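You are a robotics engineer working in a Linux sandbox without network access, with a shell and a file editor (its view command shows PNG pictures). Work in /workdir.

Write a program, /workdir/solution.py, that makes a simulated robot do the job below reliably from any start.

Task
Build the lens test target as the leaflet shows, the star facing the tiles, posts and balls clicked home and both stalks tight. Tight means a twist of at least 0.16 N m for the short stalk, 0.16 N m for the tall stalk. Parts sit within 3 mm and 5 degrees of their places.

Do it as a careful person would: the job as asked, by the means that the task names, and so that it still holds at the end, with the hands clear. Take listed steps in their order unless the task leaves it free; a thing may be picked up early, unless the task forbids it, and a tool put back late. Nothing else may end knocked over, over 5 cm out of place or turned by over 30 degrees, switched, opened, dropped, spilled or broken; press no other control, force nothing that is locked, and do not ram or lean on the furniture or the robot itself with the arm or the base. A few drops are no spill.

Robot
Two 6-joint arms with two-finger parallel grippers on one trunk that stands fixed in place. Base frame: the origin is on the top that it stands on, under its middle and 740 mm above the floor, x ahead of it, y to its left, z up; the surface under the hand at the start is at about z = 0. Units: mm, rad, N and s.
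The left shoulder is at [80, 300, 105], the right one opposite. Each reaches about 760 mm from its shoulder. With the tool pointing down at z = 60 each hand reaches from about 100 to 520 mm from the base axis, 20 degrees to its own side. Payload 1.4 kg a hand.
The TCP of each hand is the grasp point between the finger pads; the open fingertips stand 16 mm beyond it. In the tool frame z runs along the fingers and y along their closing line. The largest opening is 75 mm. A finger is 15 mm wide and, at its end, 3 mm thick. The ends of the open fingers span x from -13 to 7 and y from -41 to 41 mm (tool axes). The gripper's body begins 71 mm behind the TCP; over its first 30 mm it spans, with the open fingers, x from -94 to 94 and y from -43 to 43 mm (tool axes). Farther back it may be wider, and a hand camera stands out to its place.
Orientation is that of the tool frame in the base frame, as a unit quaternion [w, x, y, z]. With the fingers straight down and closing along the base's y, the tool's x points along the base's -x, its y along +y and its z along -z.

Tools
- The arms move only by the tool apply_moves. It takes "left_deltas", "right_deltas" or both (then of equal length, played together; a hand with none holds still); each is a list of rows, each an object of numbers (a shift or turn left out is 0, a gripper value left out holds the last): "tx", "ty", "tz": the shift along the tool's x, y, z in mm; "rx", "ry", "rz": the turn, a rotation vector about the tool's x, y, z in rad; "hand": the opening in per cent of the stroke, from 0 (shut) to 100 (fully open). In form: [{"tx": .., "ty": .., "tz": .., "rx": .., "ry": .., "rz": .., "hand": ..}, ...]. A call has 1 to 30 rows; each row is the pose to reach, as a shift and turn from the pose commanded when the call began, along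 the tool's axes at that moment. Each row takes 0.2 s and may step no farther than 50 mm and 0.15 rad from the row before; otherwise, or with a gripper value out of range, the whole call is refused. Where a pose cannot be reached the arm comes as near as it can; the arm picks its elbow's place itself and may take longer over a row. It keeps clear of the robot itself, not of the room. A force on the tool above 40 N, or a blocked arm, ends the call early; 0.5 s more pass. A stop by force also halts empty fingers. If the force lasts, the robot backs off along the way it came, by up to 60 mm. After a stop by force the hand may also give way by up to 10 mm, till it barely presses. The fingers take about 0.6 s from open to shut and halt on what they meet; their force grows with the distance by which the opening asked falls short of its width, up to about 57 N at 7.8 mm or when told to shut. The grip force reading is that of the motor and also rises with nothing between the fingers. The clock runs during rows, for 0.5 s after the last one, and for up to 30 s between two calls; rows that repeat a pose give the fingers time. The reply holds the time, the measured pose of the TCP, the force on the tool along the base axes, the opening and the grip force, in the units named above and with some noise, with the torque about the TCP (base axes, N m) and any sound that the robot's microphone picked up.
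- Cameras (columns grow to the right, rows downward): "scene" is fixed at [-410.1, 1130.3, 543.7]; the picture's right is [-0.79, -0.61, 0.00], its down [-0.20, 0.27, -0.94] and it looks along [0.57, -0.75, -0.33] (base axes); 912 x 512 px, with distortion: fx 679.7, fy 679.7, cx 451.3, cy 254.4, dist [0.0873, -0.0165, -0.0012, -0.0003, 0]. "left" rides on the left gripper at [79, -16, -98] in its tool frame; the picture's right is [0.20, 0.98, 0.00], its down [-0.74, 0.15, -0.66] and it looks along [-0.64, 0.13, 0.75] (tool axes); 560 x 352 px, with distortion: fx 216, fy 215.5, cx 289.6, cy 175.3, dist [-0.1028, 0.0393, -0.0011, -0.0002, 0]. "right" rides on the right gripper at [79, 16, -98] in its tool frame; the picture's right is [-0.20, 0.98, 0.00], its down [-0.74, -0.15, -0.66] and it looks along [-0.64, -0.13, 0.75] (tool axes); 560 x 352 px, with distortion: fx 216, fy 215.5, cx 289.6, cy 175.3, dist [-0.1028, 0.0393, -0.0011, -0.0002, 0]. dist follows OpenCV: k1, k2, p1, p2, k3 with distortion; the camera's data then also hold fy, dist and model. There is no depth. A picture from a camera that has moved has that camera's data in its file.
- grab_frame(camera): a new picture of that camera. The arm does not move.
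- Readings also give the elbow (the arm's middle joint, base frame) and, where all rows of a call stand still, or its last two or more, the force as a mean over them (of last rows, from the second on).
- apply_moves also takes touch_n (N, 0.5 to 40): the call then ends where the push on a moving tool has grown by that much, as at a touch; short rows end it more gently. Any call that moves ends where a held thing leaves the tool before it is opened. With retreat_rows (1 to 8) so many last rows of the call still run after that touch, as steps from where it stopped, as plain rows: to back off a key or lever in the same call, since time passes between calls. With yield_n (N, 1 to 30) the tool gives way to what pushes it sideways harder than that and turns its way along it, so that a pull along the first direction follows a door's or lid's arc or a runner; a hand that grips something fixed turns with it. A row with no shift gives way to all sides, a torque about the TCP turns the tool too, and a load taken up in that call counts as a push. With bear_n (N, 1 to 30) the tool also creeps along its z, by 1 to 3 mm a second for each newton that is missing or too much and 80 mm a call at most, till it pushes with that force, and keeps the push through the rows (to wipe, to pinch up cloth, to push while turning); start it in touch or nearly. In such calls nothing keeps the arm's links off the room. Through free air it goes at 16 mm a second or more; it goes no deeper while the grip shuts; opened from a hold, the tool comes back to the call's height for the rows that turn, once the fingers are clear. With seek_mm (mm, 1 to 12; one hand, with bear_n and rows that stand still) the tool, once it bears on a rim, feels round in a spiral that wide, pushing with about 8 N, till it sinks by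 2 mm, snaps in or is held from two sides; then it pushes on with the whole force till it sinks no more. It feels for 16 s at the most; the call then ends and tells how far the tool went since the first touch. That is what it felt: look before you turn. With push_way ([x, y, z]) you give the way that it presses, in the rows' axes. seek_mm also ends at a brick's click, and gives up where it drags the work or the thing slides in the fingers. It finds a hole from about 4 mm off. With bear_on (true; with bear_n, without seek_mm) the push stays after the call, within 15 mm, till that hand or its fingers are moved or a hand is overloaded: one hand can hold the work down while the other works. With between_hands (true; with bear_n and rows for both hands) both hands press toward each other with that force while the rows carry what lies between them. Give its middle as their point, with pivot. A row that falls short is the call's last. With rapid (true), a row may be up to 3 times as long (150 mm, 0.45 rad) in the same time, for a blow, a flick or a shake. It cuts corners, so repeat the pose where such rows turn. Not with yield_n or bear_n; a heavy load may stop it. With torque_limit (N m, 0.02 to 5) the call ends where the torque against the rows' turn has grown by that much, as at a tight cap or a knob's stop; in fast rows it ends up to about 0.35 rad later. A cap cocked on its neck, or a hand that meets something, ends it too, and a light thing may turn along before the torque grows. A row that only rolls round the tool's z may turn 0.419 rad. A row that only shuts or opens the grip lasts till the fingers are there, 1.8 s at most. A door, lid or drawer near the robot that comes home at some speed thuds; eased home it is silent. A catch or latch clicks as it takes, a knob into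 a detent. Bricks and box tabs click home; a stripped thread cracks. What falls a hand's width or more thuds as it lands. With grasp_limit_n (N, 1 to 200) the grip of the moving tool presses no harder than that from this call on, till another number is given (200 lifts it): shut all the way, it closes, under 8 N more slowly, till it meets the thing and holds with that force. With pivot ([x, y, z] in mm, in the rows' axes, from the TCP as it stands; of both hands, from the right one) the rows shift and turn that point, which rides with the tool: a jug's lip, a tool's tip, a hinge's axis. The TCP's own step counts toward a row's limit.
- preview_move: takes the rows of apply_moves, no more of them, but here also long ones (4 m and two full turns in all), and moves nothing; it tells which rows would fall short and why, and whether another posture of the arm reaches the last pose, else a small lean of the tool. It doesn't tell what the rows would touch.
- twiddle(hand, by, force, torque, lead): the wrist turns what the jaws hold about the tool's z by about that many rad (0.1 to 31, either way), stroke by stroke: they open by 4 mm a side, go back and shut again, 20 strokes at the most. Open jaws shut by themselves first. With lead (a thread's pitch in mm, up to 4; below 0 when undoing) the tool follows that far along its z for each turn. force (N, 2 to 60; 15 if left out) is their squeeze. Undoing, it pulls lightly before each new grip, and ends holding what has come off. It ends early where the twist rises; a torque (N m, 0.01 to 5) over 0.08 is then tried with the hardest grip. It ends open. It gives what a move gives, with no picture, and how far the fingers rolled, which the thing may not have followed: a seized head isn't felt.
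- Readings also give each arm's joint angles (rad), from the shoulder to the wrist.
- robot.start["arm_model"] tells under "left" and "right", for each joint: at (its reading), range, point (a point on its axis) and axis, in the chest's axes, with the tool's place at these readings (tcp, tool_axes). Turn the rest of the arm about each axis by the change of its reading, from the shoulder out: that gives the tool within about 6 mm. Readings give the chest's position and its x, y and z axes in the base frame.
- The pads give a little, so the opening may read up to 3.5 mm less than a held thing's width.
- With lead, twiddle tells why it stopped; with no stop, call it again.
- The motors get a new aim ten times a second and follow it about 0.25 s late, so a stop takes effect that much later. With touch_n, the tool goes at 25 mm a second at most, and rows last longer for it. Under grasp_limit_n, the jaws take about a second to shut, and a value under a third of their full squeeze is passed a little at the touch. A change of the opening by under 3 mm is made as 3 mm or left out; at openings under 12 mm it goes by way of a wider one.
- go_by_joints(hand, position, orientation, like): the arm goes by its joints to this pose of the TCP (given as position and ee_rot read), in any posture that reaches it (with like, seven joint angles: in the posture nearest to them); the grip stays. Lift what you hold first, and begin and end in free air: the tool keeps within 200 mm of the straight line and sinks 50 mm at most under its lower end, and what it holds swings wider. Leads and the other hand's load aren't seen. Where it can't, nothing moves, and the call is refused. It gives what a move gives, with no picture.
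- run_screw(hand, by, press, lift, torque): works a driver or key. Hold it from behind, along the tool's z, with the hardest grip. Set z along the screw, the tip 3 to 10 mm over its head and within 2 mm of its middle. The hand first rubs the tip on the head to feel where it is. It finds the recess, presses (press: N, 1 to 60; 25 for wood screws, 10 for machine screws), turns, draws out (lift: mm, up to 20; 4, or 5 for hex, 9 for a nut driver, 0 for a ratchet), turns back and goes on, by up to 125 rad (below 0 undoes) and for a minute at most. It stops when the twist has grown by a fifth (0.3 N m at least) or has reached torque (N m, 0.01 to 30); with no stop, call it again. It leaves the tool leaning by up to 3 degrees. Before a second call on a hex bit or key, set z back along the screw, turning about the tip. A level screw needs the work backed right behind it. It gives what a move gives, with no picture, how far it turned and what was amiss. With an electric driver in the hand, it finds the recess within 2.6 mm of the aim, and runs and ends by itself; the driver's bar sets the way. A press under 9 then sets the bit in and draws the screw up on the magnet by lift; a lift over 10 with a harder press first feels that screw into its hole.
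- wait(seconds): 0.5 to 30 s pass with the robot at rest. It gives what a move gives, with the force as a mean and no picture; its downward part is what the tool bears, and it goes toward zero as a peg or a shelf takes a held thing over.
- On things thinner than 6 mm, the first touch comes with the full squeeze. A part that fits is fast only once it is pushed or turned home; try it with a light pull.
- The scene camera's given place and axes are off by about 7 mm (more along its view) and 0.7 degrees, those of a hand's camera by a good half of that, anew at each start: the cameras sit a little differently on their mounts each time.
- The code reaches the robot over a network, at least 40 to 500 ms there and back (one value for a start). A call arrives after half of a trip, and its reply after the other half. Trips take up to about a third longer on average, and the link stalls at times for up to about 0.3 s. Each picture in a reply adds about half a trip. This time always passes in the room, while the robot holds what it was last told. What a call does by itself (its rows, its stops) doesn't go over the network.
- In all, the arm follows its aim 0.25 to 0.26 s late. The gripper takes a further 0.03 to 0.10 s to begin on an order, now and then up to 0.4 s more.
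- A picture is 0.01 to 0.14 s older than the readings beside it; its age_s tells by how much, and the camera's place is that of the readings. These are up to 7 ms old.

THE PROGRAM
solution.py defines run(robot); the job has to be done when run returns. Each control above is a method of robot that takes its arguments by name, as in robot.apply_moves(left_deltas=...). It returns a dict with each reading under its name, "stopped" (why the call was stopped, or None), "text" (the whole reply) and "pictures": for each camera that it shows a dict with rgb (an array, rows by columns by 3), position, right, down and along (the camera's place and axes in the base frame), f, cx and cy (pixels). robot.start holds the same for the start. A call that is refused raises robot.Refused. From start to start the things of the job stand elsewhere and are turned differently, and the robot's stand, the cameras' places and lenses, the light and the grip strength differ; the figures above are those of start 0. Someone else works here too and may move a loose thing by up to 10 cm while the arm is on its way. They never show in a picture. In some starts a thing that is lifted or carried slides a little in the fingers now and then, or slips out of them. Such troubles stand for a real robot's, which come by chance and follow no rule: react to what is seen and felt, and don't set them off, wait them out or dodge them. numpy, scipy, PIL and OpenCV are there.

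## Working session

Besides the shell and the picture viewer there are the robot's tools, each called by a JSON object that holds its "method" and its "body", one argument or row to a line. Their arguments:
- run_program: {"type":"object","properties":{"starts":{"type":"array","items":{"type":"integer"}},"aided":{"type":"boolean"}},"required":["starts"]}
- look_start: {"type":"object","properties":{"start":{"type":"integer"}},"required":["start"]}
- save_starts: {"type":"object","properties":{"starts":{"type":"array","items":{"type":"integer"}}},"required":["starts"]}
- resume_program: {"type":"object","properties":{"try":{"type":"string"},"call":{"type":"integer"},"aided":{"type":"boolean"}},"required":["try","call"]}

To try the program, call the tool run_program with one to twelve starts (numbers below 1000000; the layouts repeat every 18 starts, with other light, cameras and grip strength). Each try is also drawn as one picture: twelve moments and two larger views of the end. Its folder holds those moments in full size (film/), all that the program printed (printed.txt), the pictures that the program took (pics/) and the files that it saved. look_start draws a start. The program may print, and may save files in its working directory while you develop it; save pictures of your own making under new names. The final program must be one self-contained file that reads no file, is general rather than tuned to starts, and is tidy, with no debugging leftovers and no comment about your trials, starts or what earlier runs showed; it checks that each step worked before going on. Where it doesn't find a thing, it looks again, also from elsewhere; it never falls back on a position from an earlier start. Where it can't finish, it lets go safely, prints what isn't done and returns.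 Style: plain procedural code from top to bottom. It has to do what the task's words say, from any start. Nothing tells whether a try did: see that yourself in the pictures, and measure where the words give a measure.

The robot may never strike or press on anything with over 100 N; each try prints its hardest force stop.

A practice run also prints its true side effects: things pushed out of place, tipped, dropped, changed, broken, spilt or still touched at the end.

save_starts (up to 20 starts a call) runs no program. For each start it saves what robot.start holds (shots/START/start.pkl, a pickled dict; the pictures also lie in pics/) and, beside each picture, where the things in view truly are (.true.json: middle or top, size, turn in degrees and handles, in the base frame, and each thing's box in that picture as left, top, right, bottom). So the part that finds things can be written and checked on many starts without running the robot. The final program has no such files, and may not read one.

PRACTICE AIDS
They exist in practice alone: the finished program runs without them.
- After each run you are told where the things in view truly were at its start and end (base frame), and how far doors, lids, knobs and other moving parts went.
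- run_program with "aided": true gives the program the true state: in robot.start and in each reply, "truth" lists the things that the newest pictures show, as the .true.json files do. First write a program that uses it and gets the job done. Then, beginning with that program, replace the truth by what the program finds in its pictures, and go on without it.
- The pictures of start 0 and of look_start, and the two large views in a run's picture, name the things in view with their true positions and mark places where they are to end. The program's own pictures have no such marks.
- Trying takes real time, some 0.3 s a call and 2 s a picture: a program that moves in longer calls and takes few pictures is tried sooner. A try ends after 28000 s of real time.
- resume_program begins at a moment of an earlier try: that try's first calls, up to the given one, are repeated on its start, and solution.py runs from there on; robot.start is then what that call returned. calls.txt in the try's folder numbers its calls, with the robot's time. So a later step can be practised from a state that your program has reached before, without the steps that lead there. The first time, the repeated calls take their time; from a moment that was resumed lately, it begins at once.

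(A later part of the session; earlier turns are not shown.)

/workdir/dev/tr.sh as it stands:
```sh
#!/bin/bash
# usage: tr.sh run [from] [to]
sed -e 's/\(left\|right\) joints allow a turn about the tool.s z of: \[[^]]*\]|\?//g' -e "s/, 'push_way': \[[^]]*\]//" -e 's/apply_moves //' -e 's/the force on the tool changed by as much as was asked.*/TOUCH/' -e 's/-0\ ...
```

View /tmp/a.png

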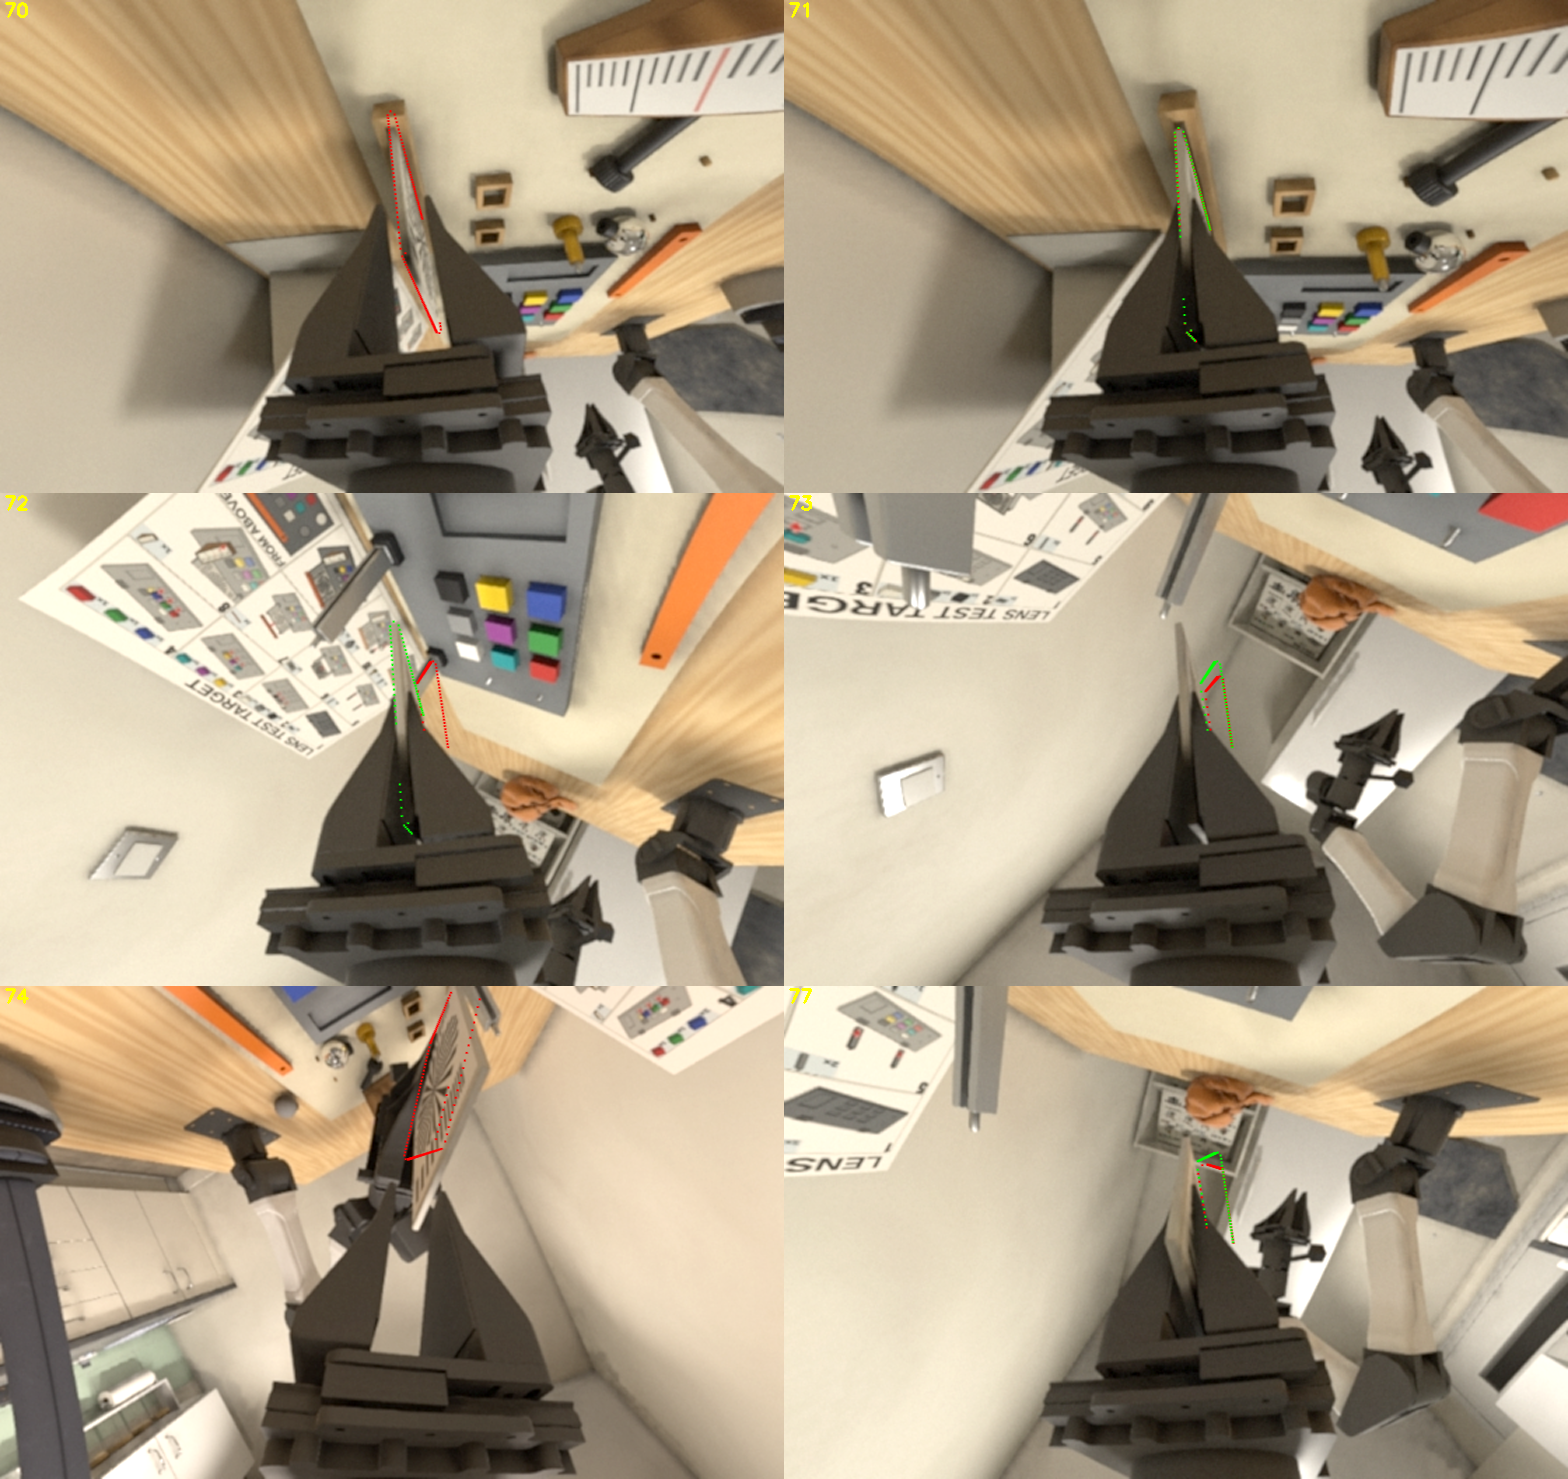

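```bash
cd /workdir/dev; export OMP_NUM_THREADS=1; W=200 ./tr.sh 032_start38 722 1010 | grep -v 'creep\|  settle\|stroke\|witness\|far ' | head -90
```

```text
722 == saved mirror ball
760 FIND mirror ball 0 16 [55.5 -508.4 16.0]
760 PLAN mirror ball right 6.24 spot [-4.0 -0.1 27.4] [1.0 0 0]
763 spot mirror ball 0.36 0.71 [1.0 3.4 -2.1 1.2 0.7 -6.3] <v164>
765    > {'touch_n': 12} F [0.1 1.0 2.2] w 53.50 
768 in hand 0.53 59 [-0.5 -0.7 0.2 0.5 -0.1 -0.1] free 0.76 [-0.3 -0.4 -1.3 4.4 -0.6 -0.1] <v165>
768 SLID
770 in hand 0.83 56 [0 0 0.1 0 0.1 -0.2] free 0.83 [-0.1 0 0.1 0.1 0.2 -0.3] <v166>
772 over [0.9 0.3 -1.2 0 0.1 -0.3] F [-1.2 -2.1 5.9] -> -0.69
775 == saved mirror ball
775 PLAN mirror ball right 0.57 direct [-3.7 0 28.2] [0.8 0 -0.6]
778 spot mirror ball 0.47 0.80 [-0.2 -1.2 -0.1 0 0 -0.1] <v167>
780    > {'touch_n': 12} F [-1.1 0.5 2.1] w 54.00 
783 in hand 0.74 57 [0.2 0 -0.2 -0.1 -0.1 0.2] free 0.74 [0.4 -0.1 -0.7 -1.2 -0.8 0.8] <v168>
787 base 0.73 415 [-0.3 -0.5 0.6 -0.1 0.1 -0.3] <v169>
787 base 0.82 563 [-1.4 0.6 0.3 0 0 -0.1] <v170>
787 in hand 0.70 99 [0.5 0 -0.1 0.1 1.2 0] free 0.72 [0.4 0 -0.2 0.2 1.9 -0.1] <v171>
792 over [2.3 -0.1 2.6 -0.1 -0.7 0.3] F [0.0 1.6 2.6] -> 2.87
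793 over [3.2 -0.4 0.4 -0.3 -1.0 -0.3] F [-3.1 3.2 6.6] -> 2.51
794   press 5 [1.8 1.8 5.3] joints off [1.8 2.3 -1.1 -15.1 -12.7 5.1] trim [15.1 12.7 -5.1] lead 17.04
795   press 10 [1.8 1.4 11.8] joints off [-2.2 2.4 -6.1 -3.0 -4.5 -0.9] trim [18.1 17.2 -4.3] lead 37.79
796 over [2.4 0.2 1.4 -0.2 -0.4 -0.1] F [0.7 0.4 2.1] -> 1.41
800 base 0.81 539 [-1.8 0.3 0.4 0 0.1 -0.2] <v173>
800 base 0.75 441 [-0.2 0.6 0 0 0 -0.1] <v174>
800 seated mirror ball 0.64 131 free 0.69 <v175>
800 miss mirror ball [-0.2 0.8 1.5 -2.0 -0.8 0]
800 approach right 0.22 [0.3 0.1 -0.9]
801 get clear 1
804 base 0.78 372 [0.5 0.2 0.3 0 0 0.1] <v176>
808   press 4 [-2.4 -2.2 10.2] joints off [6.6 -4.3 -7.3 5.4 -1.3 0.6] trim [-5.4 1.3 -0.6] lead 5.67
809   press 8 [-2.0 -1.7 14.1] joints off [4.9 -5.2 -7.5 5.0 0.4 0.2] trim [-10.4 0.9 -0.8] lead 10.11
810    > {} F [-1.4 -1.0 19.8] w 12.40 heard: snap
810   press 12 [-1.4 -1.0 19.8] joints off [7.8 -8.3 -1.7 -1.2 -4.0 -0.6] trim [-9.2 4.9 -0.2] lead 14.61
811 == saved grey ball
811 PLAN grey ball right 1.01 direct [-4.1 -0.2 26.8] [0.9 0 -0.3]
813 spot grey ball 0.49 0.90 [0.1 -0.6 -0.2 -0.1 0.1 0.2] <v177>
815    > {'touch_n': 12} F [1.3 0.3 1.1] w 53.60 
819 in hand 0.81 59 [-0.9 -0.4 0.1 0.1 0.2 -1.0] free 0.85 [-1.2 -0.3 0.9 -0.6 1.1 -2.0] <v178>
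823 base 0.75 135 [-0.8 -0.5 -0.6 0 0 0.1] <v179>
823 base 0.72 532 [-0.2 -0.6 -0.5 -0.1 -0.1 -0.1] <v180>
823 in hand 0.89 91 [-0.8 0.3 0 0.8 1.7 0] free 0.89 [-1.0 0.4 0 1.0 2.2 0] <v181>
828 over [3.1 -0.2 7.3 0.6 -1.8 -0.5] F [-7.2 -0.3 7.7] -> 11.10
828 over [3.1 -0.2 7.3 0.6 -1.8 -0.5] F [-7.2 -0.3 7.7] -> 11.10
831 base 0.78 94 [1.1 -2.7 -0.8 0 0.1 0.3] <v183>
831 base 0.73 520 [-0.2 -0.6 -0.3 -0.2 0 -0.2] <v184>
831 in hand 0.73 68 [-2.8 -0.3 0.4 -0.4 6.8 0] free 0.85 [0.4 -5.4 0.8 -11.8 -0.6 -0.3] <v185>
831 SLID
836 over [4.7 2.9 9.9 1.2 -1.9 0] F [1.0 1.3 4.6] -> 11.82
836 over [4.7 2.9 9.9 1.2 -1.9 0] F [1.0 1.3 4.6] -> 11.82
839 base 0.75 104 [0.0 -1.0 -0.4 0.1 0 0.2] <v187>
839 base 0.73 513 [-0.2 -0.4 -0.2 -0.2 0 -0.1] <v188>
839 in hand 0.64 97 [-0.5 -0.2 -0.1 -0.4 0.5 0] free 0.63 [-0.5 -0.3 -0.1 -0.5 0.6 0] <v189>
844 over [5.3 2.5 9.4 1.1 -1.9 -0.1] F [-1.3 -1.1 5.7] -> 12.16
844 over [5.4 1.9 9.4 1.1 -1.9 -0.2] F [-1.3 -1.1 5.7] -> 12.16
847 base 0.74 107 [-0.1 0.3 -0.9 0 -0.1 0.2] <v191>
847 base 0.75 536 [-0.7 -0.7 -0.1 -0.2 0.1 -0.2] <v192>
847 in hand 0.63 96 [-0.1 -0.1 -0.1 -0.1 -0.2 0] free 0.74 [5.1 3.8 0.8 8.4 -12.7 -1.3] <v193>
847 SLID
852 over [6.9 2.8 9.0 1.1 -2.2 -0.3] F [-0.4 -0.4 6.4] -> 11.77
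852 over [7.4 3.4 9.0 1.1 -2.2 -0.9] F [-0.4 -0.4 6.4] -> 11.77
855 base 0.61 252 [-0.4 -0.4 0 -0.1 0 -0.1] <v195>
855 base 0.74 547 [-0.5 -0.8 -0.2 -0.2 0 -0.1] <v196>
855 in hand 0.66 97 [0.9 0.1 0 0.2 -1.3 0] free 0.65 [-0.1 0.3 0 0.6 0.3 0] <v197>
860 over [2.6 -0.1 8.6 0.4 -1.2 -0.1] F [-6.0 0.1 10.6] -> 13.72
860 over [1.5 -0.2 8.6 0.4 -1.2 0.2] F [-6.0 0.1 10.6] -> 13.72
863 base 0.71 283 [-1.1 -0.1 0.2 -0.1 0.2 -0.2] <v199>
863 base 0.73 555 [-0.5 -0.6 -0.3 -0.2 0 -0.1] <v200>
863 in hand 0.61 99 [0.7 0 0.1 -0.1 -1.7 0] free 0.66 [4.8 1.0 0.5 2.4 -10.3 -0.2] <v201>
863 SLID
868 over [0.0 0 2.0 -0.1 0.2 0] F [-0.1 0.2 5.8] -> 3.87
869 over [0.2 -0.8 1.3 -0.2 -0.3 0.2] F [-2.4 -0.2 9.6] -> 5.14
870   press 5 [-1.1 0.4 10.0] joints off [-2.2 -6.3 2.0 -7.4 4.2 9.3] trim [7.4 -4.2 -9.3] lead 18.03
871   press 10 [-1.7 1.0 14.2] joints off [-2.1 -4.8 -3.2 -1.1 0.5 2.1] trim [8.5 -4.7 -11.3] lead 37.39
872 over [0.2 -0.8 0.6 0 -0.4 -0.1] F [-2.0 0.4 4.8] -> 2.02
876 base 0.70 492 [-0.2 -0.4 -0.5 -0.1 -0.1 -0.1] <v203>
876 base 0.64 287 [-0.2 0.3 0.2 -0.2 0.1 -0.1] <v204>
876 seated grey ball 0.28 133 free 0.39 <v205>
877 get clear 2
888 base 0.76 557 [0.2 0.7 0 0.1 0 -0.1] <v206>
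888 base 0.72 297 [0.7 0.2 0.5 0 0 -0.2] <v207>
888 base 0.82 260 [0.2 0.3 0.2 0.1 0 -0.2] <v208>
888 base 0.76 342 [-0.7 1.1 0.2 0.1 0.1 0] <v209>
888 seated grey ball 0.19 283 free 0.29 <v210>
898 base 0.65 306 [0.3 1.1 -0.2 0.3 0.1 0.1] <v211>
898 base 0.79 473 [-0.1 0.2 -0.3 -0.1 0.1 0.1] <v212>
898 base 0.78 529 [-0.1 0.5 0.3 0.2 0 -0.1] <v213>
898 base 0.72 232 [0.6 0.3 0.4 0.1 0 -0.1] <v214>
898 seated grey ball 0.18 266 free 0.27 <v215>
898 TROUBLE grey ball the grey ball does not sit in its place
898 == saved grey ball
```

View /workdir/runs/032_start38/film.png

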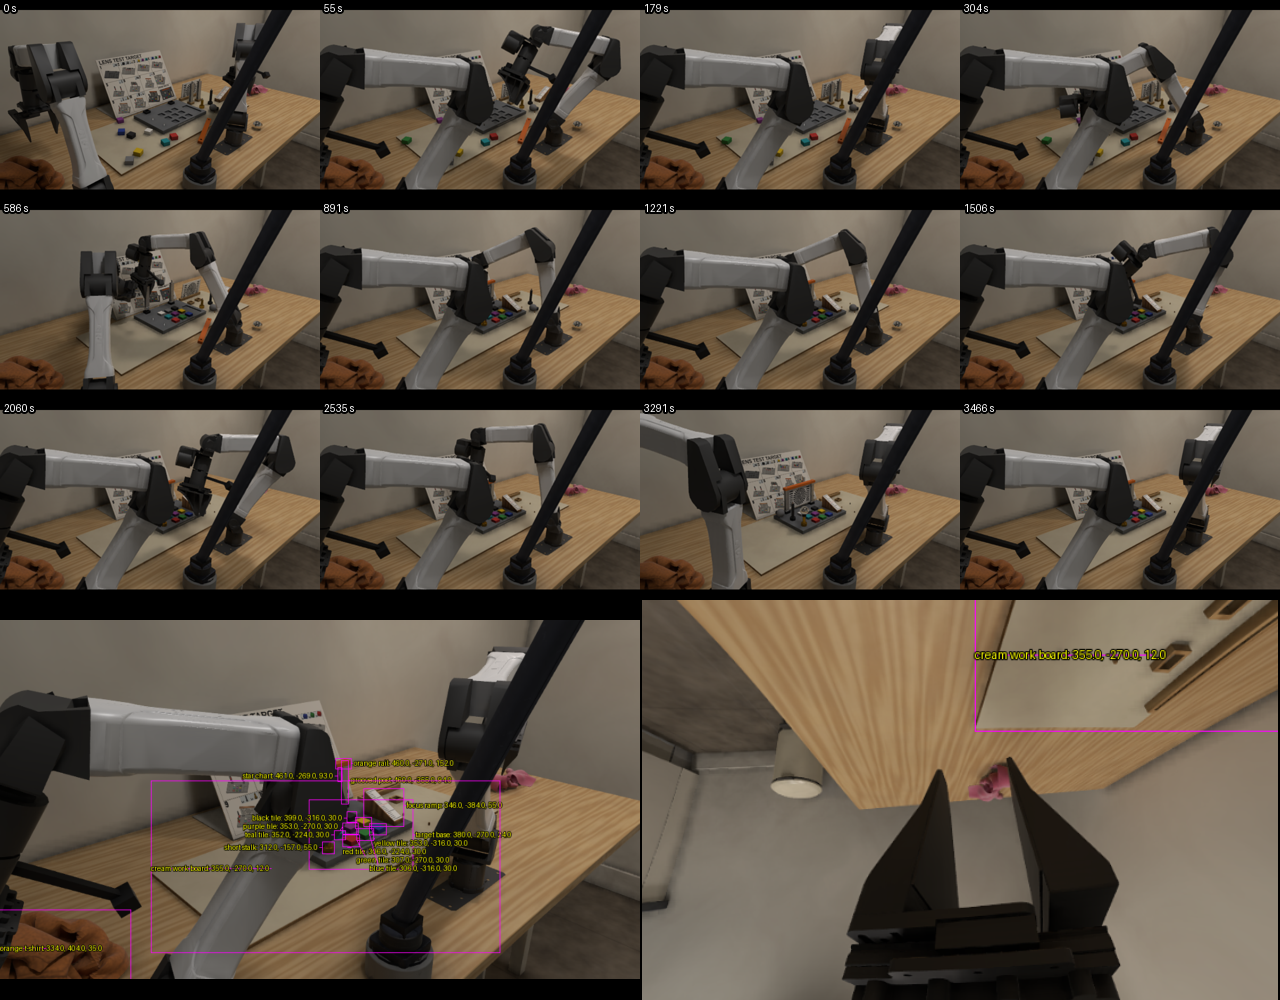

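```bash
cd /workdir/src; wc -l *; cat 82_hold.py 84_take.py
```

```text
   211 10_geometry.py
   145 20_solids.py
    34 30_shapes.py
   100 32_parts.py
   138 40_vision.py
    25 50_calibration.py
   111 55_clearance.py
   222 60_motion.py
   105 70_survey.py
   152 72_base.py
   183 74_search.py
   106 76_find.py
   242 80_plan.py
   106 82_hold.py
   118 84_take.py
   195 86_put.py
    99 88_finish.py
   105 90_run.py
  2397 total
# ---------------------------------------------------------------- seeing what a hand holds

def nearest_alike(part, at, other):
    """Of the poses in which the part fills the same place, the one that is turned most like another."""
    if part.form.round_z:
        return pose(at[:3, 3], swing(other[:3, 2], at[:3, 2]) @ other[:3, :3])
    poses = turned_alike(part, at)
    return poses[np.linalg.norm(gap(poses, other)[:, 3:], axis=1).argmin()]


def fit_held(world, arm, views, tool):
    """Finds how the part sits in the fingers of a hand at this tool pose, also if it has slid there."""
    part, screens, expected = arm.load, known_things(world), tool @ arm.taken
    result = fit_print(views, tool @ arm.grasp, screens) if part.kind == "chart" else None
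    if result: trace("print", result.support, result.count, gap(result.at, tool @ arm.grasp) / [1, 1, 1, DEG, DEG, DEG])  # dev
    if result and result.support > 0.7:
        arm.grasp = arm.taken = inverse(tool) @ result.at
        return
    axes = np.kron(np.eye(2), tool[:3, :3])
    held = axes @ belief((2, 0.5, 2), (1, 3, 1)) @ axes.T if len(views) > 1 else belief(0.5, 0.6)
    result = fit_shape(part.form, tool @ arm.grasp, views, (4, 3, 2, 2), held, expected, screens)
    free = axes @ belief((5, 0.5, 5), (25, 25, 25) if part.kind == "ball" else (1, 10, 1)) @ axes.T
    swung = [tool @ spin(EY, angle * DEG) @ arm.taken for angle in (0, -7, 7)]
    starts = swung + [shifted(expected, -slide * EZ) for slide in (-4, 4, 9)]
    slid = fits(part.form, starts, views, (7, 5, 3, 2), free, expected, screens)
    if part.kind not in ("tile", "ball"):
        starts = [shifted(at, -slide * EZ) for at in swung for slide in (14, 20, 26)]
        far = fits(part.form, starts, views, (7, 5, 3, 2), free, None, screens)
        trace("far", far.support, gap(far.at, expected) / [1, 1, 1, DEG, DEG, DEG])  # dev
        slid = far if far.support > slid.support + 0.08 else slid
    trace("in hand", result.support, result.count, gap(result.at, expected) / [1, 1, 1, DEG, DEG, DEG], "free", slid.support, gap(slid.at, expected) / [1, 1, 1, DEG, DEG, DEG], view=views[0], items=[(part.form, slid.at), (part.form, result.at)])  # dev
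    if slid.support > max(result.support + 0.03 if len(views) > 1 else result.support * 1.15 + 0.08, 0.3):
        result, arm.taken = slid, inverse(tool) @ slid.at
        trace("SLID")  # dev
    arm.grasp = inverse(tool) @ result.at


def gauge(world):
    """The base with the posts and stalks that stand in it."""
    standing = [part for part in world.parts if part.placed and part.kind in ("post", "stalk")]
    solids = BASE.solids + [moved(piece, part.seat[:3, 3]) for part in standing for piece in part.form.solids]
    return shape(solids, BASE.rims), [(part.form, part.at) for part in world.parts if part.at is not None and part not in standing]


def fit_gauge(world, view):
    """Fits the base in a view: near where the arm's readings put it and, failing that, as if it had been pushed aside."""
    form, screens = gauge(world)
    screens += [(arm.load.form, held_pose(arm)) for arm in world.arms.values() if arm.load]
    middle = world.base @ pose(form.centre)
    lever = carried_over(middle[:3, 3] - view.at[:3, 3])
    doubt = lever @ np.linalg.inv(belief(2, 0.5)) @ lever.T
    result = fit_shape(form, world.base, [view], (6, 4, 3, 2, 2), np.linalg.inv(doubt), None, screens)
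    for enough, spread, count in ((0.65, doubt, 10), (0.5, doubt + np.diag([8, 8, 0, 0, 0, 2.5 * DEG]) ** 2, 30)):
        if result.support < enough and (result.count > 150 or spread is doubt):
            starts = nudge(middle, world.dice.multivariate_normal(np.zeros(6), 1.5 * spread, count)) @ pose(-form.centre)
            again = fits(form, [result.at, *starts], [view], (6, 4, 3, 2, 2), np.linalg.inv(spread), world.base, screens)
            result = again if spread is doubt or again.support > 0.55 else result
    trace("base", result.support, result.count, gap(result.at, world.base) / [1, 1, 1, DEG, DEG, DEG], view=view, items=[(form, result.at)])  # dev
    return result


def move_base(world, views, slide):
    """Slides the base and what stands in it. The mat and what lies on it go along, if the views show that."""
    trace("BASE MOVED", slide / [1, 1, 1, DEG, DEG, DEG])  # dev
    change = nudge(world.base, slide * [1, 1, 0, 0, 0, 1]) @ inverse(world.base)
    stayed, went = (fit_shape(MAT, at, views, (3, 2), belief(1, 0.2), None, [(BASE, change @ world.base)]).support
                    for at in (world.mat, change @ world.mat))
    for part in world.parts:
        if part.at is not None and (part.placed or went > stayed and floor_at(world, part.at[:3, 3]) > 0):
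            part.at = change @ part.at
    world.base, world.mat = change @ world.base, change @ world.mat if went > stayed else world.mat
    world.floors = floors_of(world)


def find_base(world):
    """Looks for the base anew after it went astray."""
    views = look_round(world, carry(world.base, 30 * EZ))
    starts = nudge(guess_base(views), world.dice.normal(size=(40, 6)) * [7, 7, 0, 0, 0, 3 * DEG])
    result = fits(gauge(world)[0], [world.base, *starts], views, (10, 7, 5, 3, 2), belief((15, 15, 0.5), (0.1, 0.1, 6)))
    trace("find base", result.support)  # dev
    if result.support < 0.4:
        raise Failed("the base is nowhere to be seen")
    move_base(world, views, gap(result.at, world.base))
    world.astray = False


def anchor(world, views):
    """Corrects the views' poses by where they show the base, and gives the first one's correction.
    The arms' calibration learns from them."""
    results = [fit_gauge(world, view) for view in views]
    if any(result.count > 200 for result in results) and all(result.support < 0.36 for result in results):
        world.astray = True
        raise Failed("the base is not where it was")
    good = [(view, result) for view, result in zip(views, results) if result.support > 0.55 and result.count > 120]
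    slide = np.median([gap(result.at, world.base) for _, result in good] or [np.zeros(6)], 0)
    if np.linalg.norm(slide * [1, 1, 0, 0, 0, 150]) > 4.5:
        move_base(world, views, slide)
    for view, result in good:
        sightings = world.arms[view.hand].sightings
        if all(np.abs(old.joints - view.joints).max() > 0.15 for old in sightings):
            sightings.append(Record(joints=view.joints, play=view.play, base=world.base, seen=inverse(view.at) @ result.at,
                                    noise=np.linalg.inv(result.info + belief(15, 3))))
    patches = [world.base @ inverse(result.at) if result.support > 0.3 else np.eye(4) for result in results]
    for view, patch in zip(views, patches):
        view.at, view.screens[0] = patch @ view.at, (view.screens[0][0], patch @ view.screens[0][1])
    return patches[0] if views else np.eye(4)
# ---------------------------------------------------------------- taking a part

def spot_again(world, arm, part, loose):
    """Fits a part in a new close view and, if it lies loose, makes sure that it still is where it was."""
    view, prior = snap(world, arm), belief((2, 2, 0.6), (1, 1, 6)) if loose else belief(1.2, 1)
    starts = [shifted(part.at, aside * tool_now(arm)[:3, 1]) for aside in (0, -4, 4)]
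    result = appraise(world, part, starts, [view], prior, 0.01, rounds=1)
    trace("spot", part.name, result.score, result.score and result.support, result.score and gap(result.at, part.at) / [1, 1, 1, DEG, DEG, DEG], view=view, items=[(part.form, getattr(result, "at", part.at))])  # dev
    if credible(part, result) and np.linalg.norm(carry(result.at, part.form.centre) - carry(part.at, part.form.centre)) < 9:
        part.at = squared(world, part, nearest_alike(part, result.at, part.at))
    elif loose:
        raise Failed(f"the {part.name} is not where it was")


def pinch(world, arm, tool, width, name, back=STANDOFF):
    """Takes the open fingers straight on to a tool pose and shuts them on something so wide. Else they open and draw back.
    The joints' friction can feel like a touch, so the hand goes on after one for as long as it gets further."""
    opening = arm.width
    glide(world, arm, backed(tool, 24))
    settle(world, arm, backed(tool, 24), 1.6)
    left, before = 24, np.inf
    while 2.5 < left < before - 2:
        touched = glide(world, arm, tool, 5, touch_n=12)["stopped"]
        left, before = (inverse(tool_now(arm)) @ tool)[2, 3] if touched else 0, left
    if left <= 2.5:
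        settle(world, arm, tool, 1.6)
        set_fingers(world, arm, 0)
        if max(width - 4.5, 1) < arm.width < width + 2.5:
            return
        set_fingers(world, arm, max(opening, arm.width + RELEASE_GAP))
    glide(world, arm, backed(tool, back))
    raise Failed(f"the fingers did not get the {name}")


def grip(world, part, plan, loose):
    """Goes to a part, looks at it and shuts the fingers on it.
    If that fails, the part counts as lost and the grip is shunned from then on."""
    arm, tool, part.last, part.lost = plan.arm, part.at @ plan.grip, part.at[:3, 3], True
    part.shunned.append((arm.name, tool))
    travel(world, arm, joints_for(arm, backed(tool, plan.standoff))[0], plan.opening)
    spot_again(world, arm, part, loose)
    tool = part.at @ plan.grip
    pinch(world, arm, tool, plan.width, part.name, plan.standoff)
    part.shunned.pop()
    grasp = pose(-(inverse(tool) @ tool_now(arm))[:3, 3] * [1, 0, 1]) @ spin(EY, -gap(inverse(tool) @ tool_now(arm), np.eye(4))[4])
    arm.load, arm.held_width, part.at, part.lost = part, arm.width, None, False
    arm.grasp = arm.taken = grasp @ plan.grasp


def check_hold(world, arm):
    fit_held(world, arm, [snap(world, arm)], tool_now(arm))
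    arm.taken = arm.grasp


def let_go(world, arm, back=30):
    """Opens the fingers a little and draws them back off the part."""
    part, at = arm.load, held_pose(arm)
    set_fingers(world, arm, arm.width + 1 + RELEASE_GAP)
    arm.load = None
    glide(world, arm, backed(tool_now(arm), back))
    return at


def lift(world, arm):
    """Lifts the gripped part. If it jams in its holder, the hand yields to where it has been pulled, and tries again."""
    part, height = arm.load, tool_now(arm)[2, 3] + LIFT
    for _ in range(4):
        drive_to(world, arm, shifted(tool_now(arm), (height - tool_now(arm)[2, 3]) * EZ), 9)
        if tool_now(arm)[2, 3] > height - 10:
            return
        trace("JAM", arm.force, height - tool_now(arm)[2, 3])  # dev
        drive_to(world, arm, shifted(tool_now(arm), np.clip(0.3 * arm.force * [1, 1, 0], -2, 2) - 3 * EZ), 9)
    part.at, part.lost = let_go(world, arm), True
    raise Failed(f"the {part.name} did not come along")


def take(world, part, plan):
    park(world, world.arms[OTHER[plan.arm.name]])
    grip(world, part, plan, not in_holder(world, part, part.at[:3, 3]))
    lift(world, plan.arm)
    check_hold(world, plan.arm)


def holding(arm):
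    """The present grip, as a list of one."""
    return Record(at=inverse(arm.grasp)[None], width=np.array([arm.width + 1]), cost=0, ease=2.5)


def carry_to(world, arm, at):
    travel(world, arm, joints_for(arm, at @ inverse(arm.grasp))[0])


def new_meeting(world, giver):
    """A hand-over from the present grip: if it can be, to a grip with which the other hand can seat the part."""
    part, calm = giver.load, at_rest(world)
    costs = np.minimum(seat_costs(calm, calm.arms[OTHER[giver.name]], part, part.grips)[0], 20 + part.grips.cost)
    passing = best_meeting(calm, part, calm.arms[giver.name], holding(giver), costs[None], np.inf)
    if passing is None:
        raise Failed(f"the other hand cannot take the {part.name}")
    return passing


def hand_over(world, giver, passing):
    """Passes what one hand holds to the other."""
    part, taker = giver.load, world.arms[OTHER[giver.name]]
    park(world, taker)
    carry_to(world, giver, passing.at)
    check_hold(world, giver)
    part.at, tool, width = nearest_alike(part, held_pose(giver), passing.at), part.grips.at[passing.second], part.grips.width[passing.second]
    try:
        grip(world, part, Record(arm=taker, grip=tool, grasp=inverse(tool), width=width, opening=width + WIDE_GAP,
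                                 standoff=standoff(part, tool)), False)
    finally:
        part.at = None
    let_go(world, giver, standoff(part, inverse(giver.grasp)))
    park(world, giver)
    check_hold(world, taker)
    return taker
```

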